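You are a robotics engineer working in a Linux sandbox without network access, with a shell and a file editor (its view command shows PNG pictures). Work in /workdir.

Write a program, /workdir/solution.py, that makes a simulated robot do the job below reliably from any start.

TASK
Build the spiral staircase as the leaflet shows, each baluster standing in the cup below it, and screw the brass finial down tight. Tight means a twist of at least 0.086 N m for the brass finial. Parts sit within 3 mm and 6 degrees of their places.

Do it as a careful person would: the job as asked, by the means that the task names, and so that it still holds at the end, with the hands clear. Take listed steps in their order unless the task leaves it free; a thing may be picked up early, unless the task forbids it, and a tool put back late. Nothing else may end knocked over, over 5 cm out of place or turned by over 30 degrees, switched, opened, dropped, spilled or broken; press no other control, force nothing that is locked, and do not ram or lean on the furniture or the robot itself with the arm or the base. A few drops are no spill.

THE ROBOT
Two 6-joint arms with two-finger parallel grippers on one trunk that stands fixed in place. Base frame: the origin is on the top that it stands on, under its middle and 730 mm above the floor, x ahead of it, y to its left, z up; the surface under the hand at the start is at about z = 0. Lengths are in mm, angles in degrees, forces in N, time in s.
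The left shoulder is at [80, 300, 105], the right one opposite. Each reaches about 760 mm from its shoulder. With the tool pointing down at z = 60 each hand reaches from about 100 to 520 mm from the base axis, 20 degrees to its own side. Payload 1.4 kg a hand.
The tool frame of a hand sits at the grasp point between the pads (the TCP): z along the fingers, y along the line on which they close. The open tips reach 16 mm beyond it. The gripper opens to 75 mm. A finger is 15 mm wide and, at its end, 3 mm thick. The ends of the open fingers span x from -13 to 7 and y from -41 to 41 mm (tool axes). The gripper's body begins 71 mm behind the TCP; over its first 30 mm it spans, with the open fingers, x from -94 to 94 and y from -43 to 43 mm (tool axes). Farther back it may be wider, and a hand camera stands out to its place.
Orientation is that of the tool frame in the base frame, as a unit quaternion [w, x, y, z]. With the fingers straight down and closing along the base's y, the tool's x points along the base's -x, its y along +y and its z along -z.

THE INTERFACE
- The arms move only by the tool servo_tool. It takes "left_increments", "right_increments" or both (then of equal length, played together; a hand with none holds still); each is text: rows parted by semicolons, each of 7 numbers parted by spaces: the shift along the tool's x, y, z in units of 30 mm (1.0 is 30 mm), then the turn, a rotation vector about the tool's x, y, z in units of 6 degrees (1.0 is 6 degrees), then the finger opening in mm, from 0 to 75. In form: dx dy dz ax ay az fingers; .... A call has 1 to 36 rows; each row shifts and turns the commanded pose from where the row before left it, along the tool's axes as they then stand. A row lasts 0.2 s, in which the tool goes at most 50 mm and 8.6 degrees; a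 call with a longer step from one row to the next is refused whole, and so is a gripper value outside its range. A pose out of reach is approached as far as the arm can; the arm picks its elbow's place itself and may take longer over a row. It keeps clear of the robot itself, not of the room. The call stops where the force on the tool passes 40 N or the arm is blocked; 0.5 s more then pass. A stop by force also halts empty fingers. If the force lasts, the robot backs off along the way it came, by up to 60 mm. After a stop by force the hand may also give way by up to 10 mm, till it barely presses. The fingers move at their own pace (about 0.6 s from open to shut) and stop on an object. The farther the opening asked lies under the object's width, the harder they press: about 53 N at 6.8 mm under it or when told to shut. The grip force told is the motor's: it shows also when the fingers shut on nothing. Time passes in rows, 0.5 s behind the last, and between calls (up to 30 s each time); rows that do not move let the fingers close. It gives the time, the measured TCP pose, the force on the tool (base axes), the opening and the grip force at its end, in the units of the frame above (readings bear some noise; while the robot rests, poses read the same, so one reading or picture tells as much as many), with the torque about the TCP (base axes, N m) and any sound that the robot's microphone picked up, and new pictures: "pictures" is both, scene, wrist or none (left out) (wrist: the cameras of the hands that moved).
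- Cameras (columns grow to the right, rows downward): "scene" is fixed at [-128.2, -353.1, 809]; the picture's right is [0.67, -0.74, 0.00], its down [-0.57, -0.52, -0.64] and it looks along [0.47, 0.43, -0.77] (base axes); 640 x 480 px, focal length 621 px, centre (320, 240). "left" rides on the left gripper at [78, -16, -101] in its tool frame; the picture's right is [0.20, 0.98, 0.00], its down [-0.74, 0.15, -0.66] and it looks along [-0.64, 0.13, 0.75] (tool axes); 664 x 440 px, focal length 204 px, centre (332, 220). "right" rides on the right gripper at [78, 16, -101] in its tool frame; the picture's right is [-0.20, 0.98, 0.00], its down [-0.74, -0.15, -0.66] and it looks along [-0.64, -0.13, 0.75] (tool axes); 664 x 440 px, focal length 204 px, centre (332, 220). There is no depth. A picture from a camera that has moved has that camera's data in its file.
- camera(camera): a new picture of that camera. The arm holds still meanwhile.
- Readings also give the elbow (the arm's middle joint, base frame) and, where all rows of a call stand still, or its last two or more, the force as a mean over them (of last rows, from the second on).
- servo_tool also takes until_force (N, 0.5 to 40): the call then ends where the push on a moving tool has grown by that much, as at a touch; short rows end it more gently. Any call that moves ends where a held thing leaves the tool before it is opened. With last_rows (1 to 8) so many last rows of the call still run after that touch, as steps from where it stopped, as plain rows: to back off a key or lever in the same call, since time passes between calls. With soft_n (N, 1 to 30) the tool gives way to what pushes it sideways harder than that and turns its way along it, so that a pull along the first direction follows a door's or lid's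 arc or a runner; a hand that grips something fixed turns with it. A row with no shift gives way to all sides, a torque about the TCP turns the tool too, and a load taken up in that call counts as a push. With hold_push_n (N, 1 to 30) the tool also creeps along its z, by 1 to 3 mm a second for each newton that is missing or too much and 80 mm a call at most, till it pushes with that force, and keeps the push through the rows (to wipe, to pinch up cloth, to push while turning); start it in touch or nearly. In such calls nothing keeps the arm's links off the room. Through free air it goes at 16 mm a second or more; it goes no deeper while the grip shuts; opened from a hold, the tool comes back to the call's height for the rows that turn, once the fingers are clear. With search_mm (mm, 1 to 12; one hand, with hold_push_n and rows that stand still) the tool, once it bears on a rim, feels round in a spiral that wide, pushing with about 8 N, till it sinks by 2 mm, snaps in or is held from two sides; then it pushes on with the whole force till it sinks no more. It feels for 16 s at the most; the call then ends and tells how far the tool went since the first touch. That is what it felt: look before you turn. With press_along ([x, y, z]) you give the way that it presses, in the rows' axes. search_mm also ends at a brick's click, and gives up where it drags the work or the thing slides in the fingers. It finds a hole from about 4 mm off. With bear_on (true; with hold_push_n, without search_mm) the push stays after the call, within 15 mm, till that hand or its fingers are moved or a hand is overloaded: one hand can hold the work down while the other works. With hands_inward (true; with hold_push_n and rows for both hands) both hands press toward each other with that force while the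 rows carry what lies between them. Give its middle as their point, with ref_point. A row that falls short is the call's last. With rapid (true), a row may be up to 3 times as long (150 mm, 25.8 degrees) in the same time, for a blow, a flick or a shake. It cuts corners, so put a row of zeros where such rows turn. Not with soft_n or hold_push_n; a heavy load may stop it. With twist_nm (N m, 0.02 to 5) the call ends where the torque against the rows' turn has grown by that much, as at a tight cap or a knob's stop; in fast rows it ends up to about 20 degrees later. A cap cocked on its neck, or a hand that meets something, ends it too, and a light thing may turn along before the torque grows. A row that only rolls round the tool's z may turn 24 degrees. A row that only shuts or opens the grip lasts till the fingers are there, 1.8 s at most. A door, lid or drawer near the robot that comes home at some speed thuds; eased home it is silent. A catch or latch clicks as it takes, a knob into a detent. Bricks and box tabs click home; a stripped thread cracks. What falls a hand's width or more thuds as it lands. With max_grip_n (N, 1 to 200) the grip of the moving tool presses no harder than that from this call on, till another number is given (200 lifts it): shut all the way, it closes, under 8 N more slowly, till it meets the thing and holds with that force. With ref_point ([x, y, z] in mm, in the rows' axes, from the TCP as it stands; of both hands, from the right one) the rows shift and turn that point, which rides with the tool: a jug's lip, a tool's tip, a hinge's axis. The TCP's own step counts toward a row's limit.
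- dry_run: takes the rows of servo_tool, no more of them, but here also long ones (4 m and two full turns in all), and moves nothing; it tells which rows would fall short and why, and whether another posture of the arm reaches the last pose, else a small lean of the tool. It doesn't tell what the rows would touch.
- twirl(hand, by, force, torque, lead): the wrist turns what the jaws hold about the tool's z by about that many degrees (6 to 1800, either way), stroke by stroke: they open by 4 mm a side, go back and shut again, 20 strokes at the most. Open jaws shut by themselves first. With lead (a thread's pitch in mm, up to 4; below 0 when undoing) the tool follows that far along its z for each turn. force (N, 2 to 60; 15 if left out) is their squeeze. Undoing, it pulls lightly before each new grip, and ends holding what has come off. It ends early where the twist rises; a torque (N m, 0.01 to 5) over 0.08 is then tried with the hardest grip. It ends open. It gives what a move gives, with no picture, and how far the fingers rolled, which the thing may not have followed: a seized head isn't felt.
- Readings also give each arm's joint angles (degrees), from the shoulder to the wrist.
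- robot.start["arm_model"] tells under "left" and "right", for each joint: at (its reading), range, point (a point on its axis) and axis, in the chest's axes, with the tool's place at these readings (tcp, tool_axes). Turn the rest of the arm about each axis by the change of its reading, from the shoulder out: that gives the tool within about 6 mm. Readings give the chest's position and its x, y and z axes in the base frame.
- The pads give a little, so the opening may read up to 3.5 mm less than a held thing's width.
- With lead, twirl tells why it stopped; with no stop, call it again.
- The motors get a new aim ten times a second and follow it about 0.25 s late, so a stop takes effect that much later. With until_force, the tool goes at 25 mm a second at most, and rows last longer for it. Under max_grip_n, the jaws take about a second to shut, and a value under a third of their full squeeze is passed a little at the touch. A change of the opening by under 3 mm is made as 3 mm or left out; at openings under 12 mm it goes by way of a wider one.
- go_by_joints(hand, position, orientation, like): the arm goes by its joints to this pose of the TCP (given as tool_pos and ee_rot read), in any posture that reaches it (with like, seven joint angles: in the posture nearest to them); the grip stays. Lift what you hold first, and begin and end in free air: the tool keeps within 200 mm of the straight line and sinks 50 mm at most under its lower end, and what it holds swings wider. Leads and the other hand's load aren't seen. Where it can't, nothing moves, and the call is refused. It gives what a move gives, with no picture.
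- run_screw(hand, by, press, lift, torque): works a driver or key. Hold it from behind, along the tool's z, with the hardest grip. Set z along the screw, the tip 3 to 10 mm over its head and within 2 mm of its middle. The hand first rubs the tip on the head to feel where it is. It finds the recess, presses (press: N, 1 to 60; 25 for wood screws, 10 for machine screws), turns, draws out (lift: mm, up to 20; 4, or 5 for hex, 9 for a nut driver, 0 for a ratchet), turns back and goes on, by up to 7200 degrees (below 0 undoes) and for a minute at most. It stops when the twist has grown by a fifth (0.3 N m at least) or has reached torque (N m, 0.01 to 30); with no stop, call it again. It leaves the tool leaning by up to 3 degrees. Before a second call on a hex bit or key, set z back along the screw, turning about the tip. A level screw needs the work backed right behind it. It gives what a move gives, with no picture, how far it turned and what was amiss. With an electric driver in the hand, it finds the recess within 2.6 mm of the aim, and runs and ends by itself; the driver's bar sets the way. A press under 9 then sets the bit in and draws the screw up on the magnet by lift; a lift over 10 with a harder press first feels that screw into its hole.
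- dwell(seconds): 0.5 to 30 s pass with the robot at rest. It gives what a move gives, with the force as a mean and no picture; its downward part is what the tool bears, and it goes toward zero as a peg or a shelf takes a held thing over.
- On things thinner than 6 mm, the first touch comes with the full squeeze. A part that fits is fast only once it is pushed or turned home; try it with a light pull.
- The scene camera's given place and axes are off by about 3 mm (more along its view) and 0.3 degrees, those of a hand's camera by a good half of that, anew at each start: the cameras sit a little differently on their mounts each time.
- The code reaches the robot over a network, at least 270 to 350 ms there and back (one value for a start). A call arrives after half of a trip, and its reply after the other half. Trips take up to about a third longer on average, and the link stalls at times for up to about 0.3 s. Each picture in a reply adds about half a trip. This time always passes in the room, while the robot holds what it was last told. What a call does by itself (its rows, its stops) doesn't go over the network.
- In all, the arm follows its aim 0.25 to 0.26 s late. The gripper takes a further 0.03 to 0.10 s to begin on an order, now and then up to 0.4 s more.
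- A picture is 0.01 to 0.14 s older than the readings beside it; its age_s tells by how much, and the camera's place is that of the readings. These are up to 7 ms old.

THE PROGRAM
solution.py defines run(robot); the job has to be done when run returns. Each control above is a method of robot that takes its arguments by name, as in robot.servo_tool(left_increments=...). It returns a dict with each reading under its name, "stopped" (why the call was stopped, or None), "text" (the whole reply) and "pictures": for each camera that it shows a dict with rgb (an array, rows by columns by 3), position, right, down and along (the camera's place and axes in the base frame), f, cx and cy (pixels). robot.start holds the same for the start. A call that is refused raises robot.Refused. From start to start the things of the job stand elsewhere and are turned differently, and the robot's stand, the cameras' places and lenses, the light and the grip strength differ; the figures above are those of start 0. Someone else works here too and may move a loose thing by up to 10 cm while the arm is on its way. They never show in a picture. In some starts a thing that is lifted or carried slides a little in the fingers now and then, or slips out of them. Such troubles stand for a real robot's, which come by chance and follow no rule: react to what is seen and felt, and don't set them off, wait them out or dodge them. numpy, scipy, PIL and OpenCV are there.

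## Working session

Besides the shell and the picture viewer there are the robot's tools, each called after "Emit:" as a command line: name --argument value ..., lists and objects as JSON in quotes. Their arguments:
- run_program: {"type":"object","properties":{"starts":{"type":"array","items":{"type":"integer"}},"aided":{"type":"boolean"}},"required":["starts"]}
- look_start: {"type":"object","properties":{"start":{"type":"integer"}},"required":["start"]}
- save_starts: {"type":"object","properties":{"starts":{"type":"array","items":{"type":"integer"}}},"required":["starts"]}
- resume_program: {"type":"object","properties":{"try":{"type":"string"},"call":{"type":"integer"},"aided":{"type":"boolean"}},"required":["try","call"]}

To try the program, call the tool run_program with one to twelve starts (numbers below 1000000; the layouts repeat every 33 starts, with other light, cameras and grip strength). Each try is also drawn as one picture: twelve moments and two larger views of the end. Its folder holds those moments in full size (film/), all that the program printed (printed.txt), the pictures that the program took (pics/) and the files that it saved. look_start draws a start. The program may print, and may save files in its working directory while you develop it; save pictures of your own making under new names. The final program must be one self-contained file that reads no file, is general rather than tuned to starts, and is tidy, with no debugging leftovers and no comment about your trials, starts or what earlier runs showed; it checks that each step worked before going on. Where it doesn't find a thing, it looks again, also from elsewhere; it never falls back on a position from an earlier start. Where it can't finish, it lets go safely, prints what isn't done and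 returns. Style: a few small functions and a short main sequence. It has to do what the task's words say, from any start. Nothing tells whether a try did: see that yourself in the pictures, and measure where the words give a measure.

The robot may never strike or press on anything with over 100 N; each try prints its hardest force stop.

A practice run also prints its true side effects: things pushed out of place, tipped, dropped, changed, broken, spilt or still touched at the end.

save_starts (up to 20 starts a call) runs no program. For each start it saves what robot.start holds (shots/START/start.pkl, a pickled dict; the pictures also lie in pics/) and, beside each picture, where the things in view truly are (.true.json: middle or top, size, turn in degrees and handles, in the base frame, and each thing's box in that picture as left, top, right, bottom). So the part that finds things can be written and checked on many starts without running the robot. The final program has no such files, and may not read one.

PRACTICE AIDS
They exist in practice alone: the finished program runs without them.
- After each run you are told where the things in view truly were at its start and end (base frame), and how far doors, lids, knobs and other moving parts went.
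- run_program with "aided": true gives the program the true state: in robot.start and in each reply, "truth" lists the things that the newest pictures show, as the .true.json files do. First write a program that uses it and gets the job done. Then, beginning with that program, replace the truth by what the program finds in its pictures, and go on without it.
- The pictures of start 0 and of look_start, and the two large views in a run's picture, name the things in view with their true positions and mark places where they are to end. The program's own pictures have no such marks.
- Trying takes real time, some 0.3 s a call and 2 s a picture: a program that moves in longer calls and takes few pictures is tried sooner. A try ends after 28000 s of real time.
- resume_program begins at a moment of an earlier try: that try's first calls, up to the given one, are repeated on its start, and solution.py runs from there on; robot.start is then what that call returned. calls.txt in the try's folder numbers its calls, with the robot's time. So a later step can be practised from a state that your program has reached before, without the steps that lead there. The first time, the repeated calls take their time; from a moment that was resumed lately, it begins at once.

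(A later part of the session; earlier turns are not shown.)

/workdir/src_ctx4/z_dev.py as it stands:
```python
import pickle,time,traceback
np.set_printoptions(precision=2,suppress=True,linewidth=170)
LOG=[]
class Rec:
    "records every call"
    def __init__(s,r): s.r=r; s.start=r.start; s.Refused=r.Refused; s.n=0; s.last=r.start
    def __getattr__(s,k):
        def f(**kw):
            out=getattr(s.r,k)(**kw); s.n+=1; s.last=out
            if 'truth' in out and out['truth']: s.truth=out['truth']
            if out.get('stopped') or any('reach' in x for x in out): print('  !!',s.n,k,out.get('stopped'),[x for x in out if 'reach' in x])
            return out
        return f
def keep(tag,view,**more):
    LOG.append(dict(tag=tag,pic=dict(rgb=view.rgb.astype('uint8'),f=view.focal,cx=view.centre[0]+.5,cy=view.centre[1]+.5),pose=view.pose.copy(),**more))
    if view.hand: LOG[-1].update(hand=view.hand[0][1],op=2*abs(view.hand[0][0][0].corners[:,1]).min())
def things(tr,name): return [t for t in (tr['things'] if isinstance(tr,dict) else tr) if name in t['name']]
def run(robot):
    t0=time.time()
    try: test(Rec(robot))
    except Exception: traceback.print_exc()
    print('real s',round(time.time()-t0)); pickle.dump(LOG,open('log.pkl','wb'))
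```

```bash
cd /workdir; cat src/i_main.py src/z_dev.py | cut -c1-170; cat mk.sh
```

```text
# ---------------------------------------------------------------- the job

def steady(room, arm):
    """After trouble: takes stock of what an arm holds, lets go of what is on the pole, and backs off."""
    arm.reply, arm.mishaps = room.robot.dwell(seconds=0.5), arm.mishaps + 1
    if arm.load:
        seat, entry = room.next_seat(arm.load.kind)
        off, height, _ = standing(seat, arm.pose() @ arm.load.pose)
        if not arm.holding() or (off < 6 and height < entry - 2):
            arm.aim = arm.reading()
            part = let_go(room, arm)
            part.lost = not refit(room, arm, part, 12)
    elif arm.opening == 0:
        arm.grip(40)
        arm.settle(arm.line(backed(arm.goal(), STANDOFF)))


def find_lost(room):
    """Looks for whatever is not where it was."""
    if room.built[0].lost:
        relocate(room)
        room.built[0].lost = False
    for part in [part for part in room.loose if part.lost]:
        room.loose.remove(part)
        search(room, part.kind, part.middle())


def attempt(room, step, *arguments):
    """Does a step. Tells whether that went without trouble, and tidies up if not."""
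    try:
        find_lost(room)
        room.shunned = ()
        step(room, *arguments)
        return True
    except (Trouble, room.robot.Refused) as trouble:
        print(f"Trouble: {trouble}.")
    for arm in room.arms:
        with suppress(Trouble):
            steady(room, arm)
    return False


def build(room):
    """Puts the parts in place in their order, and tightens the finial."""
    for number, kind in enumerate(ORDER, 1):
        for _ in range(14):
            if len(room.built) <= number:
                attempt(room, advance, kind)
        if len(room.built) <= number:
            raise Trouble(f"part {number}, a {kind.name}, and those after it are not in place")
    if not any(attempt(room, tighten) for _ in range(4)):
        raise Trouble("the finial is not tight")


def run(robot):
    room = Room(robot)
    try:
        survey(room)
        build(room)
        print("The staircase is built and the finial is tight.")
    except (Trouble, robot.Refused) as trouble:
        print(f"Not done: {trouble}.")
    for arm in room.arms:
        with suppress(Trouble):
            if arm.load:
                set_aside(room, arm)
            room.park(arm)


# ======== development only
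import pickle,time,traceback,base64,builtins
np.set_printoptions(precision=1,suppress=True,linewidth=200)
LOG=[]; TXT=open('log.txt','w'); KINDS=dict(tread=TREAD,landing=LANDING,sleeve=SLEEVE,newel=NEWEL,finial=FINIAL,base=BASE); NAME={v:k for k,v in KINDS.items()}
class Rec:
    def __init__(s,r): s.r=r; s.start=r.start; s.Refused=r.Refused; s.n=0; s.last=r.start; s.truth=[]
    def __getattr__(s,k):
        def f(**kw):
            out=getattr(s.r,k)(**kw); s.n+=1; s.last=out if 'time_s' in out else s.last
            if out.get('truth'): t=out['truth']; s.truth=[x for x in (t['things'] if isinstance(t,dict) else t) if any(w in x['name'] for w in KINDS)]
            odd={x:out[x] for x in out if not x.startswith(('left_','right_','chest','time','text','stopped','pictures','truth','arm_model','taken','left j','right j')) o
            if out.get('stopped') or odd: say('  !!',k,str(out.get('stopped'))[:90],str(odd)[:150])
            return out
        return f
def say(*a): builtins.print('%4d %5.0f'%(REC.n,REC.last.get('time_s',0)),*a,file=TXT,flush=True)
def print(*a): say(*a); OUT.append(' '.join(map(str,a)))
OUT=[]
def gname(g):
    h=g.held; return '~'*(h is not g)+'%s%.0f/%.0f'%('h' if h.width==17.7 else 'e' if h.width==28.4 else 'b' if h.cost else '',bearing(h.pose[:3,1])-90,np.degrees(np.arct
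def brief(x):
    if isinstance(x,Part): return '%s@%s'%(NAME[x.kind],x.pose[:3,3].round())
    if isinstance(x,Grip): return gname(x)
    if isinstance(x,(Arm,Kind)): return x.name
    if isinstance(x,np.ndarray): return str(x[:3,3]) if x.shape==(4,4) else str(x) if x.size<7 else '..'
    if isinstance(x,(tuple,list)): return '('+' '.join(map(brief,x))+')' if len(x)<5 else '..'
    if isinstance(x,(float,np.floating)): return '%.1f'%x
    return '' if isinstance(x,(Room,Plan,View)) else str(x)
def spy(name,before=True,after=None):
    f=globals()[name]
    def g(*a,**k):
        if before: say(name,*map(brief,a))
        r=f(*a,**k)
        if after: after(r,*a)
        return r
    globals()[name]=g
_look=Arm.look
def look(arm):
    v=_look(arm); v.n=(REC.n,arm.name); LOG.append(dict(tag='view',n=v.n,pose=v.pose,hand=v.hand[0][1],op=v.opening,q=v.joints,truth=REC.truth)); return v
Arm.look=look
_settle=Arm.settle
def settle(arm,*a,**k):
    _settle(arm,*a,**k); LOG.append(dict(tag='rest',n=REC.n,arm=arm.name,aim=arm.aim,sent=arm.sent,q=arm.reading(),lag=(arm.pose()-arm.goal())[:3,3],load=bool(arm.load)))
Arm.settle=settle
_follow=Arm.follow; LAGS=[]
def follow(arm,path,**k):
    _follow(arm,path,**k)
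    if len(path)<=5 and len(path)>1: LAGS.append('%.0f'%(arm.pose()-arm.goal())[2,3])
Arm.follow=follow
spy('lower',False,lambda r,room,seat,way:(say('   lags',*LAGS,'way',way[[0,-1]].round().tolist()),LAGS.clear()))
SHARES=[]
def traced(r,view,solids,pose,doubt,reach=0,others=()):
    if hasattr(view,'n'):
        k=next((n for n,x in KINDS.items() if x.solids is solids or x.at_rest is solids),'rod'); SHARES.append('%s%s%.2f'%(view.n[1][0].upper(),k[0],r[1]))
        LOG.append(dict(tag='trace',n=view.n,kind=k,prior=pose,fit=r[0],share=r[1],vpose=view.pose,hand=view.hand[0][1],op=view.opening,len=-solids[0].corners[:,2].min())
spy('trace',False,traced)
def shares(): s=' '.join(SHARES[-4:]); SHARES.clear(); return s
def lag(arm): return 'lag%s'%(arm.pose()-arm.goal())[:3,3]
def inhand(arm): d=arm.hold.pose@arm.load.pose; return 'hand%s%s w%.1f'%(d[:3,3],rotation(d),arm.width())
def true(kind,near):
    T=[t for t in REC.truth if NAME[kind] in t['name']]
    if not T: return ''
    t=min(T,key=lambda t:norm(np.array(t['centre'])-near)); return 'T%s y%d t%d'%(np.array(t['centre']).astype(int),t['yaw'],t['tilt'])
CEN={TREAD:(29.5,6.4,36.5),LANDING:(29.5,21,36.5),SLEEVE:(0,0,28),NEWEL:(0,0,34),FINIAL:(0,0,17),BASE:(0,0,95)}
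def versus(kind,pose): c=place(pose,CEN[kind]); return '%s %s y%.0f %s'%(NAME[kind],c,bearing(pose[:3,0]),true(kind,c))
for _n in ('put_down','restage','thread','lower','set_home','set_aside','touch_down','search','relocate','tighten','steady','study'): spy(_n)
spy('take',True,lambda r,room,arm,*a:say('   took',inhand(arm),shares()))
spy('refit',False,lambda r,room,arm,part,reach:say('   refit',r,versus(part.kind,part.pose),lag(arm),shares()))
spy('sight_load',False,lambda r,room,*a:say('   sight',(inv(r[0])@room.left.pose()@room.left.load.pose)[:3,3],'a%.1f'%r[1][2],inhand(room.left),lag(room.left),shares(),'b
spy('accept',False,lambda r,room,part,seat:say('   accept',part not in room.loose,(inv(seat)@part.pose)[:3,3],rotation(inv(seat)@part.pose),versus(part.kind,part.pose),sh
spy('find_axis',False,lambda r,room:say('   axis gap %.1f'%r,versus(FINIAL,room.built[-1].pose),true(BASE,0),shares()))
spy('stroke',False,lambda r,arm,poses:say('   stroke',len(poses),r,lag(arm)))
spy('find_parts',False,lambda r,room,*a:say('   found; missing',[k.name for k in set(ORDER) if room.missing(k)>0]))
def surveyed(r,room):
    say('walls',np.array([*(w[0][3] for w in room.walls),room.walls[1][1][3]]),'base',room.base[:3,3],'%.0f'%bearing(room.base[:3,0]))
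    for a in room.arms: say(a.name,a.bias,a.stand[:3,3],rotation(a.stand))
    REC.truth=list({tuple(t['centre']):t for e in LOG if e['tag']=='view' for t in e['truth']}.values())
    for p in room.parts: say('   ',versus(p.kind,p.pose))
spy('survey',False,surveyed)
def freeze(room):
    part=lambda p:p and (NAME[p.kind],p.pose.copy(),p.lost)
    arms=[{**{k:v for k,v in a.__dict__.items() if k not in('robot','reply','load','hold')},'load':part(a.load),'hold':a.load and a.load.kind.grips.index(a.hold)} for a i
    return pickle.dumps(dict(arms=arms,loose=[part(p) for p in room.loose],built=[part(p) for p in room.built],walls=room.walls,mast=room.mast,n=REC.n))
def thaw(robot,blob):
    S=pickle.loads(blob); part=lambda p:p and Part(KINDS[p[0]],p[1],p[2]); room=Room.__new__(Room); room.robot=robot; room.dice=np.random.default_rng(0); room.failures=Co
    for d in S['arms']:
        a=Arm.__new__(Arm); a.mishaps=0; a.__dict__.update(d); a.robot=robot; a.reply=robot.start; a.load=part(d['load']); a.grasp=d.get('grasp',a.load and a.load.pose); 
    room.left,room.right=room.arms=tuple(arms); room.loose=[part(p) for p in S['loose']]; room.built=[part(p) for p in S['built']]; room.walls=S['walls']; room.mast=S['ma
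_attempt=attempt
class Enough(Exception): pass
LIMIT=99; TROUBLES=99
def attempt(room,step,*a):
    LOG.append(dict(tag='state',n=REC.n,blob=freeze(room))); say('STEP',len(room.built),*map(brief,a),'cpu %.0f mem %d'%(time.process_time(),__import__('resource').getrus
    if len(room.built)>LIMIT or sum(o.startswith('Trouble') for o in OUT)>=TROUBLES: raise Enough
    return _attempt(room,step,*a)
_run=run; ROOM=[]; STATE=None
def run(robot):
    global REC
    t0=time.time(); REC=Rec(robot)
    try:
        if STATE: build(thaw(REC,base64.b64decode(STATE)))
        else: _run(REC)
    except Enough: pass
    except Exception: say(traceback.format_exc()); OUT.append(traceback.format_exc()[-150:])
    builtins.print('built',len(ROOM[0].built)-1 if ROOM else None,'real',round(time.time()-t0),'troubles',sum(o.startswith('Trouble') for o in OUT),OUT[-1:]); pickle.dump
#!/bin/sh
# ./mk.sh final | ./mk.sh 'LIMIT=3;TROUBLES=2' [RUN CALL]
cd /workdir
if [ "$1" = final ]; then cat src/[a-y]_*.py > solution.py; else cat src/[a-z]_*.py > solution.py; echo "$1" >> solution.py; fi
if [ -n "$2" ]; then python - "$2" "$3" >> solution.py <<'PY'
import pickle,glob,sys,base64
e=[e for e in pickle.load(open(glob.glob('/workdir/runs/%s*'%sys.argv[1])[0]+'/log.pkl','rb')) if e['tag']=='state' and e['n']==int(sys.argv[2])][0]
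print('STATE=%r'%base64.b64encode(e['blob']))
PY
fi
python -m py_compile solution.py && wc -l solution.py
```

```bash
cd /workdir; cat src/e_find.py src/f_survey.py | cut -c1-170
```

```text
# ---------------------------------------------------------------- finding things in pictures

def presence(views, points, layer, doubt=0.2):
    """How well the views agree that there is something of a colour at each point."""
    total = 0
    for view in views:
        weight = np.minimum(1.5 * view.focal / norm(points - view.eye, axis=-1, keepdims=True), 1.2) ** 2
        total = total + weight * view.marks_at(points)
    return total[..., layer] / (total[..., FREE] + doubt)


def woodiness(views, xs, ys):
    """How much like bare wood a rectangle of the table top looks, as rows of equal x."""
    return presence(views, np.stack(np.meshgrid(xs, ys, [0.0], indexing="ij"), -1)[:, :, 0], WOOD, 0.01)


def steepest(places, profile):
    """Where a profile falls most."""
    return places[6 + np.argmax(np.convolve(profile, np.repeat([-1, 1], 6), "valid"))]


def find_walls(views, base=None):
    """The wall at the left and, round the base, the two leaflets and the other kit, as convex bodies."""
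    ys = np.arange(330.0, 1000, 4)
    across = woodiness(views, np.arange(120.0, 420, 10), ys).mean(0)
    walls = [[(0, -1, 0, ys[np.argmax(np.cumsum(across - np.percentile(across, 90) + 0.2))] - 8)]]
    if base is not None:
        x, y = base[:2, 3]
        xs = np.arange(x + 60, x + 290, 3)
        foot = min(steepest(xs, woodiness(views, xs, y + np.arange(side, side + 100, 5)).mean(1)) for side in (-80, 60)) - 5
        ys = np.arange(y + 30, y - 290, -3)
        end = steepest(ys, -woodiness(views, foot + np.arange(15, 40, 4), ys).mean(0))
        ys = np.arange(end - 100, end - 280, -4)
        kit = steepest(ys, woodiness(views, foot - np.arange(150, 290, 8), ys).mean(0))
        face = (-1, 0, 0.22, foot)
        walls += [[face, (0, -1, 0, end - 5), (0, 0, 1, -275)], [face, (0, 1, 0, 55 - kit)],
                  *([(0, 1, 0, aside - kit), (-1, 0, 0, foot - front), (0, 0, 1, -height)]
                    for aside, front, height in ((0, 310, 20), (8, 125, 88), (150, 310, 155)))]
    return walls


def see_base(view, built):
    """The base's pose in a view, told from its half turn by the green things on it; or None."""
    pose = find_base(view)
    if pose is None:
        return None
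    greens = np.vstack([polar(REACH, SOCKET, 6), polar(REACH, FIRST_CUP, 2),
                        *(place(inv(built[0].pose) @ part.pose, part.kind.skeleton[:, :3]) for part in built[1:4])])
    poses = np.array([pose, pose @ turn(z=180)])
    scores = presence([view], place(poses, greens), GREEN, 0.01).mean(1)
    return poses[scores.argmax()] if np.ptp(scores) > 0.2 else None


def levelled(base):
    """The base's pose, set flat on the table unless it clearly is not."""
    flat = shift(*base[:2, 3], DECK) @ turn(z=bearing(base[:3, 0]))
    return flat if base[2, 2] > np.cos(np.radians(1.2)) else base


def spots(views, middle, extent, kind, height):
    """The places at some height over the table where a part's colour shows most."""
    steps = np.arange(-extent, extent, 3.0)
    grid = np.stack(np.meshgrid(middle[0] + steps, middle[1] + steps, [height]), -1)[:, :, 0]
    found = blur(presence(views, grid, kind.colour), 1)
    peaks = (found == cv2.dilate(found, np.ones((9, 9)))) & (found > 0.15)
    return grid[peaks][np.argsort(-found[peaks])]


def match(views, kind, origin, rests):
    """The pose near an origin in which a part's skeleton lies best on its colour, and how well."""
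    poses = np.array([shift(*origin) @ joint_turns(2, np.arange(0, 360, 8)) @ rest for rest in rests]).reshape(-1, 4, 4)
    dice = np.random.default_rng(0)
    for size in (1, 1, 0.7, 0.5, 0.3, 0):
        scores = presence(views, place(poses, kind.skeleton[:, :3]), kind.colour).mean(1)
        best = poses[np.argsort(-scores)[:4]]
        poses = np.array([*best, *(shift(*dice.normal(0, [2, 2, 1.5]) * size) @ pose
                                   @ about(kind.skeleton[0, :3], turn(*dice.normal(0, 3.5 * size, 3) * [1, 1, not kind.round]))
                                   for pose in best for _ in range(40 * (size > 0)))])
    return best[0], scores.max()


def verify(views, kind, pose, others=()):
    """Refines a pose by the outline in the nearest views; also tells what share of the outline they show."""
    middle = place(pose, kind.skeleton[:, :3])
    clear = [view.marks_at(middle)[:, FREE].mean() ** 3 / norm(view.eye - middle[0]) for view in views]
    fits = [(view, *trace(view, kind.at_rest, pose, [3] * 6, 6, others)) for view in np.take(views, np.argsort(clear)[:-6:-1])]
    fits = [fit for fit in sorted(fits, key=lambda fit: -fit[2])[:3] if fit[2] > 0.2]
    if len(fits) < 2:
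        return pose, 0.0
    pose = fuse([(view, 0, edges) for view, _, _, edges in fits], [pose], [[4, 4, 4, 5, 5, 5]])[0]
    return pose, np.mean([fit[2] for fit in fits])


def find_parts(room, views, middle, extent, fallen=False):
    """Adds to the room those of the missing parts that the views show. fallen: they may lie on any side."""
    def taken(points):
        known = np.vstack([part.beads() for part in room.parts])
        return (norm(points[:, None, :3] - known[:, :3], axis=2) < known[:, 3] + 3).any(1)

    for kind in (LANDING, TREAD, SLEEVE, NEWEL, FINIAL):
        standing = kind in (SLEEVE, NEWEL) and not fallen
        rests = kind.rests if fallen else kind.rests[:1] if standing else kind.rests[1:] if kind is FINIAL else kind.rests[:2]
        places = spots(views, middle, extent, kind, 35 if standing else 10) if room.missing(kind) else np.empty((0, 3))
        outside = np.min([plane_gaps(np.pad(places, ((0, 0), (0, 1)))[:, None], wall) for wall in room.walls], 0) > 0
        places = places[outside & ~taken(places)][:8 if kind.round else 26]
        guesses = [match(views, kind, [*spot[:2], 2], rests) for spot in places]
        fits = [(*verify(views, kind, pose), score) for pose, score in guesses if score > (0.65 if kind is FINIAL else 0.3)]
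        for pose, share, score in sorted(fits, key=lambda fit: -fit[1] - fit[2] / 2):
            if room.missing(kind) and share > kind.share and taken(place(pose, kind.skeleton)).mean() < 0.4:
                room.loose.append(Part(kind, pose))


# ---------------------------------------------------------------- looking round

HIGH = 75.0  # the hand keeps above this while it is not known where everything lies


def viewpoints(room, arm, target, near, far, floor):
    """Joint positions from which an arm's camera sees a point past its own fingers."""
    poses = []
    for heading, lean, across, below, distance in room.dice.uniform([-70, 0, -25, 8, near], [70, 75, 25, 22, far], (900, 5)):
        hand = tool((0, 0, 0), bearing(target - arm.root) + heading, lean)
        seen = arm.mount[:3, 3] + (turn(x=across) @ turn(y=-below))[:3, 2] * distance
        poses.append(shift(*target - place(hand, seen)) @ hand)
    joints = arm.solve(poses)
    return joints[(room.clearance(arm, joints, load=arm.load, floor=floor) > 28) & (slack(joints) > 4)]


def tour(room, arm, target, count):
    """Views of the place that target() tells, from postures as unlike each other as can be."""
    visited = [arm.aim]
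    for _ in range(count):
        choices = viewpoints(room, arm, target(), 170, 400 if arm is room.left else 480, HIGH)
        if len(choices):
            visited.append(choices[np.argmax(norm(choices[:, None] - np.array(visited), axis=2).min(1))])
            with suppress(Trouble):
                room.travel(arm, visited[-1], HIGH)
                yield arm.look()


def sweep(room, arm, azimuths, views):
    """Looks over the table from close to an arm's foot, minding the wall as it comes into view."""
    for azimuth in azimuths:
        room.walls = find_walls(views)
        goal = arm.solve(tool(arm.root + polar(160, azimuth, 195), azimuth, 12))
        with suppress(Trouble):
            if room.clearance(arm, goal)[0] > 20:
                room.travel(arm, goal, 150)
                views.append(arm.look())
    room.park(arm)


def study(room, arm, views, count):
    """Calibrates an arm on the base's tiles. The base may be moved meanwhile."""
    sightings, bases, cost = [], [room.base], 0.0
    earlier = [view for view in views if view.arm is arm and arm is room.left]
    for view in chain(earlier, tour(room, arm, lambda: room.base[:3, 3], 2 * count)):
        views += [view] * (view not in views)
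        seen = see_base(arm.place_view(view), room.built)
        if seen is not None:
            sighting, before = (view.joints, inv(view.pose) @ seen), cost
            moved = calibrate(arm, [*sightings, (*sighting, len(bases))], [*bases, seen])
            stayed = calibrate(arm, [*sightings, (*sighting, len(bases) - 1)], bases)
            bases, cost = moved if moved[1] + 15 < stayed[1] else stayed
            sightings.append((*sighting, len(bases) - 1))
            room.move_base(levelled(calibrate(arm, sightings, bases)[0][-1]))
        if len(sightings) >= count:
            break
    room.park(arm)
    if len(sightings) < 2 and arm is room.left:
        raise Trouble("the left camera does not make out the base")


def rise(arm):
    """Lifts a hand straight up, then draws it in over everything."""
    arm.anchor()
    position = arm.pose()[:3, 3]
    outward = bearing(position - arm.root)
    arm.follow(arm.line(tool([*position[:2], 140], bearing(-arm.pose()[:3, 0]), 5)))
    arm.grip(20)
    arm.follow(arm.line(tool([*position[:2], 270], outward, 38), 25))
    arm.follow(arm.line(tool(arm.root + polar(180, outward, 270), outward, 38), 25))


def survey(room):
    """Finds the base, what stands round it and the loose parts, and calibrates both arms."""
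    views = [room.scene(), room.left.look(), room.right.look()]
    for arm in room.arms:
        rise(arm)
    sweep(room, room.left, (0, 35, 70, -35, -70), views)
    sweep(room, room.right, (60, 25, -10), views)
    base = next((seen for view in views for seen in [see_base(view, [])] if seen is not None), None)
    if base is None:
        raise Trouble("the base is nowhere to be seen")
    room.built.append(Part(BASE, shift(*base[:2, 3], DECK) @ turn(z=bearing(base[:3, 0]))))
    views = views[1:]
    for arm, count in ((room.left, 10), (room.right, 5)):
        room.walls = find_walls([view.arm.place_view(view) for view in views], room.base)
        study(room, arm, views, count)
    room.walls = find_walls([view.arm.place_view(view) for view in views], room.base)
    for corner in ((250, -250), (-220, -50), (0, 220), (-150, -300), (0, 0)):
        find_parts(room, views, room.base[:2, 3], 450)
        if not any(room.missing(kind) for kind in ORDER):
            break
        views += look_round(room, room.base[:3, 3] + [*corner, 0], 3)


def look_round(room, target, count):
    """Views of a place by either hand: the left one, if that gets near enough."""
    views = []
    for arm in room.arms:
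        if len(views) < count and (arm is room.right or norm(target - arm.root) < 600):
            if not arm.load:
                arm.grip(20)
            views += tour(room, arm, lambda: target, count)
            room.park(arm)
    return views


def find_on_pole(room, views, kind):
    """Adds a part to the room if the views show it anywhere on the pole, or in its socket."""
    seat, entry = room.next_seat(kind)
    pose, _ = max((match(views, kind, place(seat, (0, 0, height)), kind.rests[:1]) for height in np.arange(0, entry, 5)),
                  key=lambda guess: guess[1])
    pose, share = verify(views, kind, pose, [(part.kind.solids, part.pose) for part in room.built[-4:]])
    if share > kind.share:
        room.loose.append(Part(kind, pose))


def search(room, kind, last):
    """Looks for a missing part: on the pole, round where it last was, then all over the table."""
    for extent, corner in ((180, None), (450, (-200, 0)), (450, (0, -250)), (450, (0, 220)), (450, (220, -250))):
        target = np.array([*last[:2], 0]) if corner is None else room.base[:3, 3] + [*corner, 0]
        room.shunned = place(room.base, string((0, 0, 20), (0, 0, POLE + 20), 66, 30))
        views = look_round(room, target, 5)
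        if views and kind is ORDER[len(room.built) - 1]:
            find_on_pole(room, views, kind)
        for fallen in (False, True) if views else ():
            find_parts(room, views, target, extent, fallen)
        if not room.missing(kind):
            return
    raise Trouble(f"a {kind.name} is nowhere to be seen")


def relocate(room):
    """Finds the base anew."""
    for attempt in range(3):
        room.shunned = place(room.base, string((0, 0, 20), (0, 0, POLE), 90, 30))
        for view in [*look_round(room, room.base[:3, 3], 2), room.scene()]:
            seen = see_base(view, room.built)
            if seen is not None and (view.hand or attempt):
                return room.move_base(levelled(seen))
    raise Trouble("the base is nowhere to be seen")
```

```bash
cd /workdir; cat src/g_plan.py src/b_zparts.py | cut -c1-170
```

```text
# ---------------------------------------------------------------- choosing grips and ways

LEAST, STANDOFF = 3.0, 36.0  # the narrowest gap allowed; how far from a grip the hand begins and ends
HOVER, LOW = 12.0, 7.0  # heights of a held part over an entry and over its seat
TURNS = np.arange(-150.0, 261, 5)  # by which a part on the pole may stand ahead of its place


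def backed(poses, distance):
    """Tool poses drawn back and up."""
    poses = np.array(poses)
    poses[..., :3, 3] += distance * unit([0, 0, 1] - poses[..., :3, 2])
    return poses


def without(parts, part):
    return [other for other in parts if other is not part]


def strain(comfort):
    return np.where(comfort > LEAST, (np.maximum(14 - comfort, 0) / 2.5) ** 2, np.inf)


@lru_cache(maxsize=None)
def fits_round(kind, grip):
    """Whether the open hand gets to a grip without touching the part itself."""
    poses = np.array([backed(grip.pose, d) for d in np.linspace(0, STANDOFF, 4)])
    return hand_gaps(kind.beads, poses, grip.opening).min() > 2.5


def access(room, arm, kind, poses, choices, others, lift=45.0):
    """The cost of getting to a part and lifting it, for each of its poses and each of some grips."""
    costs = np.full((len(poses), len(choices)), np.inf)
    for opening in {grip.opening for grip in choices}:
        same = np.array([grip.opening == opening and fits_round(kind, grip) for grip in choices])
        tools = np.array(poses)[:, None] @ np.array([grip.pose for grip in choices])[same]
        coming = room.comfort(arm, [backed(tools, d) for d in np.linspace(0, STANDOFF, 4)], opening=opening, parts=others)
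        going = room.comfort(arm, [shift(z=h) @ tools for h in (lift / 2, lift)], opening=opening - 10, parts=others)
        costs[:, same] = strain(np.vstack([coming, going]).min(0))
    return costs + [grip.cost + 15 * room.failures[grip] for grip in choices]


def standing(seat, pose):
    """How a part stands to its seat: how far off the axis, how high, and by how much it is turned."""
    local = inv(seat) @ pose
    return norm(local[:2, 3]), local[2, 3], wrap(bearing(local[:3, 0]) - 80) + 80


class Plan:
    """The ways in which the left hand can bring the next part to its seat."""

    def __init__(self, room, kind, others):
        self.room, self.kind, self.others, self.grids = room, kind, others, {}
        self.seat, self.entry = room.next_seat(kind)
        self.grips = [grip for grip in kind.grips if grip.held is grip]
        self.release = access(room, room.left, kind, self.seat @ joint_turns(2, TURNS), self.grips, others, LOW)
        self.remaining = np.where(kind.round | (TURNS == 0), 0, np.inf)  # the cost of seating a part that rests at a turn
        for here in np.flatnonzero((TURNS >= 10) & (TURNS <= 200) & (not kind.round)):
            way = np.arange(here, np.argmin(abs(TURNS)) - 1, -1)
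            costs = self.release[here] + np.maximum.accumulate(self.release[way]) + self.remaining[way, None]
            self.remaining[here] = costs.min() + 35

    def threaded(self, pose):
        """Whether a part in this pose is on the pole or in its socket."""
        off, height, _ = standing(self.seat, pose)
        return off < 5.5 and height < self.entry - 2 and pose[2, 2] > 0.98

    def grid(self, grip):
        """The (height, turn) steps through which a grip can carry the part, and the strain of each."""
        heights = np.linspace(LOW, self.entry + HOVER, round(self.entry / 12) + 2)
        steps = np.stack(np.meshgrid(heights, TURNS, indexing="ij"), -1).reshape(-1, 2)
        if not self.kind.round:  # low down, the rail has to stay ahead of the baluster before it
            steps = steps[(abs(steps[:, 1] - 103) < 100) | (steps[:, 0] > 62) | (steps == [LOW, 0]).all(1)]
        poses = self.seat @ joint_turns(2, steps[:, 1])
        poses[:, :3, 3] += steps[:, :1] * self.seat[:3, 2]
        strains = strain(self.room.comfort(self.room.left, poses @ grip.pose, opening=grip.opening - 10, parts=self.others))
        return steps[strains < np.inf], strains[strains < np.inf]

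    def way_down(self, grip, pose=None):
        """The cost and the steps of the best way to just over the seat: from a pose on the pole, or from over the entry."""
        endings = self.release[:, self.grips.index(grip)] + self.remaining
        if endings.min() == np.inf:
            return np.inf, None
        steps, strains = self.grids[grip] = self.grids.get(grip) or self.grid(grip)
        first = steps[:, 0] > self.entry + HOVER - 1
        if pose is not None:
            _, height, angle = standing(self.seat, pose)
            first = (abs(steps - [max(height, LOW), 0 if height < 20 and -25 < angle < 0 else angle]) < [7, 3]).all(1)
            endings = np.where((TURNS > max(angle - 10, 0)) & (height < 20 and not self.kind.round), np.inf, endings)
        if not first.any():
            return np.inf, None
        apart = abs(steps[:, None] - steps) / [12, 5]
        lengths = (apart < 1.4).all(2) * (norm(apart, axis=2) * (1 + strains) / 10 + (first * strains)[:, None])
        lengths, before, _ = dijkstra(lengths, indices=np.flatnonzero(first), return_predecessors=True, min_only=True)
        costs = np.where(steps[:, 0] == LOW, lengths + endings[np.searchsorted(TURNS, steps[:, 1])], np.inf)
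        return costs.min(), steps[trail(before, costs.argmin())]

    @lru_cache(maxsize=200)
    def placing(self, grip):
        return self.way_down(grip)[0]

    def taking(self, poses, others, dead_end=np.inf):
        """The cost of the whole step for each pose of a loose part and each of its grips."""
        costs = access(self.room, self.room.left, self.kind, poses, self.kind.grips, others)
        return costs + [min(self.placing(grip.held), dead_end) if column.min() < np.inf else 0
                        for grip, column in zip(self.kind.grips, costs.T)]

    def retaking(self, pose):
        """The same for a part that is on the pole already."""
        costs = access(self.room, self.room.left, self.kind, [pose], self.kind.grips, self.others, LOW)
        return costs + [self.way_down(grip.held, pose @ grip.pose @ inv(grip.held.pose))[0]
                        if cost < np.inf and grip.cost == grip.held.cost else np.inf for grip, cost in zip(self.kind.grips, costs[0])]

    def best_pick(self, parts):
        """The loose part to take next and the grip for it, or None."""
        costs = np.vstack([self.retaking(part.pose) if self.threaded(part.pose)
                           else self.taking([part.pose], without(self.others, part)) for part in parts])
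        part, grip = np.unravel_index(costs.argmin(), costs.shape)
        return (parts[part], self.kind.grips[grip]) if costs.min() < np.inf else None

    def best_restaging(self, arm, part):
        """The cost, grip and new resting pose of the best way for an arm to put a part within the left hand's means."""
        others = without(self.others, part)
        costs = access(self.room, arm, self.kind, [part.pose], self.kind.grips, others)[0]
        best = np.argsort(costs)[:min(12, (costs < np.inf).sum())]
        return self.best_place(arm, [self.kind.grips[i] for i in best], costs[best], others)

    def best_place(self, arm, choices, first_costs, others):
        kind, best = self.kind, (np.inf, None, None)
        rest = shift(*-place(kind.rests[1], kind.skeleton[:, :3]).mean(0)[:2]) @ kind.rests[1]
        for tried, spot in enumerate(free_spots(self.room, others) if choices else ()):
            poses = shift(*spot) @ joint_turns(2, np.arange(0, 360, 20)) @ rest
            costs = access(self.room, arm, kind, poses, [grip.held for grip in choices], others) + first_costs
            poses, costs = poses[costs.min(1) < np.inf], costs[costs.min(1) < np.inf]
            if len(poses):
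                costs += self.taking(poses, others, dead_end=300).min(1, initial=1000)[:, None]
                pose, grip = np.unravel_index(costs.argmin(), costs.shape)
                best = min(best, (costs.min(), choices[grip], poses[pose]), key=lambda option: option[0])
            if best[0] < min(first_costs) + 15 * tried:
                break
        return best


def free_spots(room, others):
    """Places on the table just in front of the robot, the roomiest first."""
    spots = np.array([(x, y, 0) for x in (130, 170) for y in range(-200, 641, 40)], float)
    beads = np.c_[spots + [0, 0, 40], np.full(len(spots), 55)][:, None]
    gaps = np.min([bead_gaps(beads, np.vstack([room.mast, *(part.beads() for part in others)])),
                   *(plane_gaps(beads, wall) for wall in room.walls), norm(spots - room.left.root, axis=1) - 170], 0)
    return spots[np.argsort(-gaps)[:(gaps > 0).sum()]]


# ---------------------------------------------------------------- the parts (origin: bottom of the bore) and the hand

REACH, RISE, PITCH = 61.0, 17.0, 30.0  # from the pole to a baluster; height and angle from one tread to the next
KNOB, RAIL_END = (REACH, 0, 70.6), (55.8, -24.7, 57.1)
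LANDING_POSTS = (0, 26.8, 53.6, 80.6)
FIRST_CUP, SOCKET = -75.0, -108.0  # bearings on the base


def plate(last):
    angles = np.linspace(-4, last, 6)
    return Solid([(polar(68, a, z), polar(2, a, z)) for a in angles for z in (13, RISE)])


def baluster(angle):
    foot = polar(REACH, angle, 0)
    return [post(foot, 1.73, RISE, 72), ball(foot + [0, 0, 73.4], 2.4, GREEN)]


def string(start, end, radius, spacing=7):
    """Beads (x, y, z, radius) along a line."""
    count = round(norm(np.subtract(end, start)) / spacing) + 1
    return np.c_[np.linspace(start, end, count), np.full(count, radius)]


def plate_beads(last):
    return [(*polar(r, a, 15), 6) for r in (30, 47, 62) for a in np.linspace(8, last - 5, round(r * last / 700))]


class Grip:
    """A way to take a part: the tool's pose in the part's frame, the part's width there, and how unwelcome it is.

    Once the fingers have closed it counts as its `held` grip: a slanted one turns the part, a round part has no front."""

    def __init__(self, pose, width, cost, held=None, play=16):
        self.pose, self.width, self.cost, self.held, self.opening = pose, width, cost, held or self, round(width + play)


def grips(point, headings, leans, width, back=0, cost=0, slant=None):
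    square = [Grip(tool(point, heading, lean) @ shift(z=-back), width, cost) for heading in headings for lean in leans]
    return square + [Grip(about(point, turn(*side * np.array(slant))) @ grip.pose, width, cost + 50, grip, 28)
                     for grip in square if slant for side in (-1, -0.5, 0.5, 1)]


def round_grips(height, width, leans, back=0):
    """The grips on a round part: from all sides as it stands, and from above as it lies."""
    standing = grips((0, 0, height), [0], leans, width, back)
    return [*standing, *(Grip(turn(z=a) @ grip.pose, width, 0, grip) for grip in standing for a in range(20, 360, 20)),
            *grips((0, 0, height), [0], range(60, 136, 15), width, 7, 10, slant=(36, 0, 0)),
            *grips((0, 0, height), [180], range(-135, -44, 15), width, 7, 20, slant=(36, 0, 0))]


class Kind:
    """A sort of part: solids for fitting its outline, beads for finding it and for keeping clear of it."""

    def __init__(self, name, height, solids, beads, more_beads=(), ups=((-1, 0, 0),), grips=(), holder=()):
        self.name, self.height, self.solids, self.colour, self.grips = name, height, solids, solids[0].colour, grips
        self.skeleton, self.beads = np.vstack(beads), np.vstack([*beads, *more_beads])
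        self.corners, self.at_rest = np.vstack([solid.corners for solid in solids]), [*solids, *holder]
        self.round = not self.beads[:, :2].any()
        self.share = 0.42 if self.colour == BRASS else 0.62  # of its outline that has to show for it to count as found
        self.proud = 7.0 if self.colour == BRASS else 0.0  # how far over its seat it stands until it is screwed down
        self.rests = [self.resting(np.array(up, float)) for up in [(0, 0, 1), *ups]]

    def resting(self, up):
        """The pose in which it lies on the table with a direction up and its first bead over the origin."""
        pose = turn(*unit(np.cross(up, (0, 0, 1))) * np.degrees(np.arccos(unit(up)[2])))
        return shift(*-place(pose, self.beads[0])[:2], -place(pose, self.corners)[:, 2].min()) @ pose


STEP = [post((0, 0, 0), 8.85, 0, RISE), box((8, 54.9), (-1.5, 1.5), (1.3, 13), GREEN),
        post((REACH, 0, 0), 1.73, 1.5, 13), bar(KNOB, RAIL_END, 1.46), *baluster(0)]
STEP_BEADS = [(0, 0, 8.5, 10.5), string((18, 0, 6), (48, 0, 6), 5, 10),
              string((REACH, 0, 24), (REACH, 0, 73), 2.5), string(KNOB, RAIL_END, 2)[1:]]
STEP_GRIPS = [*grips((REACH, 0, 34), range(-185, -34, 15), (50, 58), 3.5, back=10, cost=15),
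              *grips((0, 0, 11), (*range(-30, 61, 15), *range(150, 241, 15)), (-20, 0, 20, 40, 56, 62), 17.7, back=9, cost=15),
              *grips((58.4, -12.4, 60), (-12, 168), range(-20, 61, 10), 28.4, cost=30)]
RAILS = [(polar(REACH, a, 70.2), polar(REACH, b, 70.2)) for a, b in zip(LANDING_POSTS, LANDING_POSTS[1:])]
LEANS = (40, 50, 60, 35, 20, 5, -10, -25)

TREAD = Kind("tread", RISE, [*STEP, plate(34.5), post(polar(REACH, PITCH, 0), 4.55, RISE, 20.3)],
             STEP_BEADS, plate_beads(34.5), [(-6, -30, 95), (40, -75, -52), (-12, 92, 38), (59, 38, -71)],
             [*grips(polar(REACH, -3.5, 62), (78, -102), LEANS, 3.5), *STEP_GRIPS])
LANDING = Kind("landing", RISE, [*STEP, plate(86), *(bar(*ends, 1.46) for ends in RAILS),
                                 *(solid for angle in LANDING_POSTS[1:] for solid in baluster(angle))],
               [*STEP_BEADS, *(string(*ends, 2)[1:-1] for ends in RAILS),
                *(string(polar(REACH, a, 24), polar(REACH, a, 73), 2.5) for a in LANDING_POSTS[1:])],
               plate_beads(86), [(-5, -19, 98), (59, 46, -67), (98, -20, -7), (-12, 92, 38), (-84, -53, -8)],
               [*grips(polar(REACH, 77, 62), (157, -23), LEANS, 3.5),
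                *(grip for a in LANDING_POSTS[:3] for grip in grips(polar(59.5, a, 62), (a + 90, a - 90), LEANS, 6)),
                *STEP_GRIPS])
SLEEVE = Kind("sleeve", 56, [post((0, 0, 0), 6.5, 0, 56)], [string((0, 0, 6), (0, 0, 51), 7)],
              grips=round_grips(42, 13, (40, 50, 20)))
NEWEL = Kind("newel post", 68, [post((0, 0, 0), 3.45, 10, 57), post((0, 0, 0), 2.45, 0, 10), ball((0, 0, 63.3), 4.3, BRASS)],
             [string((0, 0, 16), (0, 0, 58), 4.5)], [(0, 0, 4, 4.5), (0, 0, 65, 5)],
             grips=round_grips(44, 7, (30, 40, 20)), holder=[post((0, 0, 0), 7, -1, 15, None)])
FINIAL = Kind("finial", 34, [post((0, 0, 0), 8.3, 0, 17, BRASS), ball((0, 0, 26.6), 7.4, BRASS)],
              [string((0, 0, 5), (0, 0, 27), 9)], ups=[(-1, 0, 0), (-1, 0, 0.35), (-1, 0, -0.35)],
              grips=round_grips(10, 16.6, (45,), 7))
BASE = Kind("base", 0, [post(polar(REACH, SOCKET, 0), 6, 0, 10), post(polar(REACH, FIRST_CUP, 0), 4.4, 0, 3.5)],
            [string((0, 0, 0), (0, 0, POLE - 3), 4),
             *(string((x, -66, -12), (x, 66, -12), 15, 22) for x in range(-66, 67, 22))])
ORDER = [NEWEL, *[TREAD] * 7, LANDING, SLEEVE, FINIAL]


class Part:
    """A part and its pose; `lost` if it has to be looked for."""

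    def __init__(self, kind, pose, lost=False):
        self.kind, self.pose, self.lost = kind, pose, lost

    def beads(self):
        return place(self.pose, self.kind.beads)

    def middle(self):
        return place(self.pose, self.kind.skeleton[:, :3]).mean(0)


@lru_cache(maxsize=None)
def hand_solids(opening):
    """The fingers and the gripper's body, in the tool's frame."""
    sections = [(16, -6, 0, 3), (-12, -24, 0, 8), (-45, -50, 3, 22), (-71, -72, 3, 25)]
    fingers = [Solid([(x, side * (opening / 2 + y), z) for z, back, inner, outer in sections
                      for x in (back, 7) for y in (inner, outer)]) for side in (1, -1)]
    half = max(45, opening / 2 + 26)
    body = Solid([(x, y, z) for x, front in ((-96, -58), (9, -69)) for y in (-half, half) for z in (front, -97)])
    return [*fingers, body, post((-44, 0, 0), 32, -135, -95, None)]
```

```bash
cd /workdir; cat src/d_room.py src/c_arm.py | cut -c1-170
```

```text
# ---------------------------------------------------------------- keeping clear of things

LINK_BEADS = [[(-20, 0, -75, 48), (0, 0, 0, 52)],
              [(0, 0, -205, 42), (0, 0, -150, 36), (0, 0, -100, 36), (0, 0, -55, 48), (0, 0, 0, 58)],
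              [(-205, 0, -15, 50), (-155, 0, 0, 36), (-105, 0, 0, 36), (-55, 0, 0, 42), (0, 0, 0, 60)],
              [(-44, 0, -125, 42), (-44, 0, -170, 42), (-105, 0, -168, 48)]]
HAND_BEADS = [(-44, 0, -85, 66), (-22, 0, -45, 60), (0, 0, 0, 44)]


def arm_beads(arm, joints):
    """Beads round an arm's links and its camera (the last four), and the tool's pose."""
    frames = arm.frames(joints)
    camera = [(x, -18 * arm.side, -116, radius) for x, radius in ((10, 12), (35, 12), (60, 12), (90, 24))]
    groups = [place(frame, beads) for frame, beads in zip(frames, LINK_BEADS)]
    return np.concatenate([*groups, place(frames[-1], camera)], -2), frames[-1]


def bead_gaps(beads, others):
    """For each set of beads, the narrowest gap to the other beads."""
    beads, others = np.float32(beads), np.float32(others)
    squares = ((beads[..., :3] ** 2).sum(-1)[..., None] + (others[..., None, :, :3] ** 2).sum(-1)
               - 2 * beads[..., :3] @ np.swapaxes(others[..., :3], -1, -2))
    return ((np.sqrt(abs(squares)) - others[..., None, :, 3]).min(-1) - beads[..., 3]).min(-1)


def plane_gaps(beads, planes):
    """For each set of beads, the narrowest gap to the convex body that the planes bound."""
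    planes = np.asarray(planes, float)
    return ((beads[..., :3] @ planes[:, :3].T + planes[:, 3]).max(-1) - beads[..., 3]).min(-1)


def hand_gaps(beads, poses, opening):
    """For each tool pose and its set of beads, the narrowest gap between them and the hand."""
    local = place(inv(poses), beads)
    rows, columns = np.nonzero((abs(local[..., :3] - [-44, 0, -60]) - local[..., 3:] < [72, 75, 96]).all(-1))
    gaps = np.full(len(poses), 40.0)
    for solid in hand_solids(opening):
        np.minimum.at(gaps, rows, plane_gaps(local[rows, columns, None], solid.planes))
    return gaps


def trail(before, end):
    """The chain of nodes that a shortest-path search found to the end."""
    return [end] if before[end] < 0 else [*trail(before, before[end]), end]


class Room:
    """The arms, and everything that they have to keep clear of."""

    def __init__(self, robot):
        self.robot, self.dice = robot, np.random.default_rng(0)
        self.left, self.right = self.arms = Arm(robot, "left"), Arm(robot, "right")
        self.loose, self.built, self.walls, self.failures = [], [], [], Counter()
        self.shunned = ()  # beads round the space in which something may be that has not been found
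        camera = robot.start["pictures"]["scene"]["position"]
        self.mast = np.vstack([string((0, 0, 15), (0, 0, 60), 50, 45), string((0, 0, 100), (0, 0, 420), 36, 40),
                               string((0, 0, 60), camera, 30, 40)[:20]])

    @property
    def base(self):
        return self.built[0].pose

    @property
    def parts(self):
        return self.built + self.loose

    def missing(self, kind):
        known = [*self.parts, *(arm.load for arm in self.arms if arm.load)]
        return ORDER.count(kind) - sum(part.kind is kind for part in known)

    def scene(self):
        return View(self.robot.camera(camera="scene")["pictures"]["scene"])

    def move_base(self, pose):
        motion = pose @ inv(self.base)
        for part in self.built:
            part.pose = motion @ part.pose

    def next_seat(self, kind):
        """Where the next part belongs, and how far above that it meets the socket or the pole."""
        if kind is NEWEL:
            return self.base @ shift(*polar(REACH, SOCKET, 0)), 10.0
        height = sum(part.kind.height for part in self.built[2:])
        return self.base @ shift(z=height) @ turn(z=FIRST_CUP + PITCH * len(self.built[2:])), POLE - height

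    def clearance(self, arm, joints, opening=None, load=None, parts=None, floor=-8):
        """The narrowest gap for each joint position. load: a part with its pose in the tool's frame."""
        joints, opening = np.atleast_2d(joints), round(arm.opening if opening is None else opening)
        other = self.right if arm is self.left else self.left
        others, other_pose = arm_beads(other, other.aim)
        others = np.vstack([others, place(other_pose, HAND_BEADS), *([place(other_pose, other.load.beads())] if other.load else [])])
        things = np.vstack([self.mast, *self.shunned, others + [0, 0, 0, 15], *(part.beads() for part in (self.parts if parts is None else parts))])
        corners = np.pad(np.vstack([solid.corners for solid in hand_solids(opening)]), ((0, 0), (0, 1)))
        gaps, possible = np.full(len(joints), -99.0), np.flatnonzero(slack(joints) >= 2)
        for first in range(0, len(possible), 64):
            beads, poses = arm_beads(arm, joints[possible[first:first + 64]])
            moving = beads[:, 2:] if load is None else np.hstack([beads[:, 2:], place(poses, load.beads())])
            outermost = np.hstack([moving, place(poses, corners)])
            gaps[possible[first:first + 64]] = np.min([
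                bead_gaps(moving, things), bead_gaps(moving[:, 13:], beads[:, :6]),
                hand_gaps(things, poses, opening), hand_gaps(beads[:, :6], poses, opening),
                plane_gaps(outermost[:, 9:], [(0, 0, 1, -floor)]), plane_gaps(beads[:, 2:], [(0, 0, 1, -12)]),
                *(plane_gaps(outermost, wall) for wall in self.walls)], 0)
        return gaps

    def comfort(self, arm, poses, **options):
        """For any array of tool poses, the lesser of the gap to other things and the play left in the joints."""
        joints = arm.solve(poses).reshape(-1, 6)
        return np.minimum(self.clearance(arm, joints, **options), 2 * slack(joints) - 4).reshape(np.shape(poses)[:-2])

    def route(self, arm, goal, floor):
        """Joint positions by which straight moves lead to the goal clear of everything."""
        @lru_cache(maxsize=None)
        def free(i, j):
            way = np.linspace(stops[i], stops[j], int(abs(stops[i] - stops[j]).max() / 2.5) + 2)
            gaps = self.clearance(arm, way, load=arm.load, floor=floor)
            share = np.linspace(0, 1, len(way))
            return (gaps >= np.minimum(14, np.minimum(gaps[0] - 1 + 8 * share, gaps[-1] - 1 + 8 * share[::-1]))).all()

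        stops = arm.solve([tool(arm.root + polar(radius, azimuth, z), azimuth, lean) for azimuth in range(-100, 101, 20)
                           for radius in (170, 250, 340, 430) for z, lean in ((160, 10), (240, 30), (320, 45), (270, 70))])
        stops = np.array([arm.aim, *stops[self.clearance(arm, stops, load=arm.load, floor=floor) > 15], goal])
        lengths = norm(stops[:, None] - stops, axis=2) + 10
        for _ in range(600):
            way = trail(dijkstra(lengths, indices=0, return_predecessors=True)[1], len(stops) - 1)
            blocked = [leg for leg in zip(way, way[1:]) if not free(*leg)]
            if not blocked:
                break
            lengths[tuple(np.transpose(blocked))] = 0
        if blocked or way[0] != 0:
            raise Trouble(f"the {arm.name} arm finds no free way")
        return stops[way]

    def travel(self, arm, goal, floor=20):
        """Takes the arm to a joint position and lets it come to rest there."""
        route = self.route(arm, goal, floor)
        arm.anchor()
        arm.settle([row for start, end in zip(route, route[1:]) for row in (*arm.swing(start, end), end)])

    def park(self, arm):
        """Folds an arm out of the other's way."""
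        places = arm.solve([tool(arm.root + polar(180, arm.side * azimuth, 250), arm.side * azimuth, 35) for azimuth in (20, 0, -20)])
        goal = places[np.argmax(self.clearance(arm, places, load=arm.load) > 20)]
        if abs(goal - arm.aim).max() > 1:
            self.travel(arm, goal)


# ---------------------------------------------------------------- arms

FRICTION = np.array([0.45, 0.75, 1.0, 1.1, 0.7, 0.7])  # degrees by which each joint trails its command
SHAKE = FRICTION * [1, 1, -1, 1, 1, 1]


def shaken(path, strength=1.2):
    """A path with a light shake, which keeps the joints from sticking."""
    return [*(joints + strength * (-1) ** (i // 2) * SHAKE for i, joints in enumerate(path)), path[-1]]


class Arm:
    """One arm. Poses are true ones: `bias` corrects the joint readings, `stand` the place of its foot."""

    def __init__(self, robot, name):
        self.robot, self.name, self.side = robot, name, 1 if name == "left" else -1
        self.root = np.array([60, 300 * self.side, 0])
        self.reply, self.opening, self.mishaps = robot.start, 75.0, 0
        self.load = self.hold = None  # the part in the hand, with its pose in the tool's frame, and the grip on it
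        self.grasp = np.eye(4)  # that pose as it was first measured
        self.bias, self.stand, self.droop = np.zeros(6), np.eye(4), np.zeros(6)
        self.aim = self.sent = self.reading()
        self.mount = self.given_mount = inv(self.pose()) @ camera_pose(robot.start["pictures"][name])

    def reading(self):
        return np.delete(self.reply[self.name + "_joint angles"], 2)

    def width(self):
        return self.reply[self.name + "_opening"]

    def holding(self):
        return self.hold is not None and max(2, self.hold.width - 4) < self.width() < self.hold.width + 4

    def frames(self, joints):
        return [self.stand @ frame for frame in links(self.side, joints + self.bias)]

    def pose(self):
        return self.frames(self.reading())[-1]

    def goal(self):
        return self.frames(self.aim)[-1]

    def lag(self):
        """By how much the tool stays above its goal."""
        return (self.pose() - self.goal())[2, 3]

    def solve(self, poses):
        return inverse(self.side, inv(self.stand) @ poses) - self.bias

    def anchor(self):
        """Ties the robot's commanded pose to the aim kept here."""
        self.sent, self.droop = np.clip(self.aim, LOWEST + 0.5, HIGHEST - 0.5), np.zeros(6)
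        pose = forward(self.side, self.sent)
        self.reply = self.robot.go_by_joints(hand=self.name, position=pose[:3, 3].tolist(), orientation=quaternion_of(pose))

    def follow(self, path, **options):
        """Moves through joint positions, one to a row."""
        for first in range(0, len(path), 36):
            part = np.array(path[first:first + 36])
            sent = np.clip(part - self.droop, LOWEST + 0.5, HIGHEST - 0.5)
            poses = forward(self.side, [self.sent, *sent])
            rows = [[*step[:3, 3] / 30, *rotation(step) / 6, self.opening] for step in inv(poses[:-1]) @ poses[1:]]
            text = ";".join(" ".join(f"{value:.6f}" for value in row) for row in rows)
            self.reply = self.robot.servo_tool(**{self.name + "_increments": text}, **options)
            self.aim, self.sent = part[-1], sent[-1]
            if self.reply["stopped"] or any("reach" in key for key in self.reply):
                self.aim = self.sent = self.reading()
                raise Trouble(f"the {self.name} arm was stopped: {self.reply['stopped'] or 'out of reach'}")
            if self.load and not self.holding():
                raise Trouble(f"the {self.load.kind.name} has slipped from the {self.name} hand")

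    def swing(self, start, end, step=35.0):
        """The rows of a straight way in joint space."""
        for count in range(1, 200):
            path = np.linspace(start, end, count + 1)
            poses = forward(self.side, path)
            if all(norm(move[:3, 3]) <= step and norm(rotation(move)) <= 7 for move in inv(poses[:-1]) @ poses[1:]):
                break
        return list(path[1:])

    def rows(self, poses):
        path = self.solve(poses)
        if slack(path).min() < 0:
            raise Trouble(f"the {self.name} arm cannot reach a pose")
        return list(path)

    def line(self, pose, step=10.0, angle=4.0):
        """The rows of a straight way in space."""
        return self.rows(between(self.goal(), pose, step, angle))

    def settle(self, path=(), strength=1.5):
        """Follows the path, then frees the joints from their friction with a fading shake."""
        end = path[-1] if len(path) else self.aim
        sizes = np.repeat(np.linspace(strength, 0.6, 6) * (-1) ** np.arange(6), 2)
        self.follow([*path, *(end + size * SHAKE for size in sizes), end])

    def tremble(self, path, strength=1.2):
        self.settle(shaken(path, strength), strength)

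    def trim(self, tolerance=2.0):
        """Makes up for the sag of the joints, in free air."""
        for _ in range(2):
            if norm((self.pose() - self.goal())[:3, 3]) > tolerance:
                self.droop = np.clip(self.droop + 0.7 * (self.reading() - self.aim), -1.5, 1.5)
                self.settle()

    def reach(self, pose, tolerance=2.0):
        """Goes straight to a pose through free air."""
        self.settle(self.line(pose))
        self.trim(tolerance)

    def grip(self, opening, force=200):
        self.opening = opening
        self.follow([self.aim], max_grip_n=force)

    def look(self):
        view = View(self.robot.camera(camera=self.name)["pictures"][self.name])
        view.arm, view.joints, view.opening = self, self.reading(), round(self.width())
        return self.place_view(view)

    def place_view(self, view):
        pose = self.frames(view.joints)[-1]
        view.pose, view.hand = pose @ self.mount, [(hand_solids(view.opening), pose)]
        return view


def calibrate(arm, sightings, bases):
    """Corrects an arm's model by its (joints, base in the camera, index into bases) sightings.

    The first pose of the base stays as it is. Gives the others refined, and how badly it all agrees."""
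    joints, seen, indices = (np.array(column) for column in zip(*sightings))
    doubt = np.r_[np.repeat([2.5, 1.5, 0.2, 20, 1], [6, 3, 3, 3, 2]), np.tile([30, 30, 2, 1, 1, 10], len(bases) - 1)]

    def apply(x):
        arm.bias, arm.mount = x[:6].copy(), arm.given_mount @ shift(*x[6:9]) @ turn(*x[9:12])
        arm.stand = shift(*x[12:15]) @ about(arm.root, turn(*x[15:17]))
        return np.array([bases[0], *(base @ shift(*by[:3]) @ turn(*by[3:]) for base, by in zip(bases[1:], x[17:].reshape(-1, 6)))])

    def misses(x):
        poses = apply(x)[indices] @ inv(arm.mount @ seen)
        return np.r_[np.ravel(arm.solve(poses) - joints) / 0.15, x / doubt]

    fit = least_squares(misses, 0 * doubt, loss="soft_l1", x_scale=doubt, max_nfev=40)
    return list(apply(fit.x)), fit.cost
```

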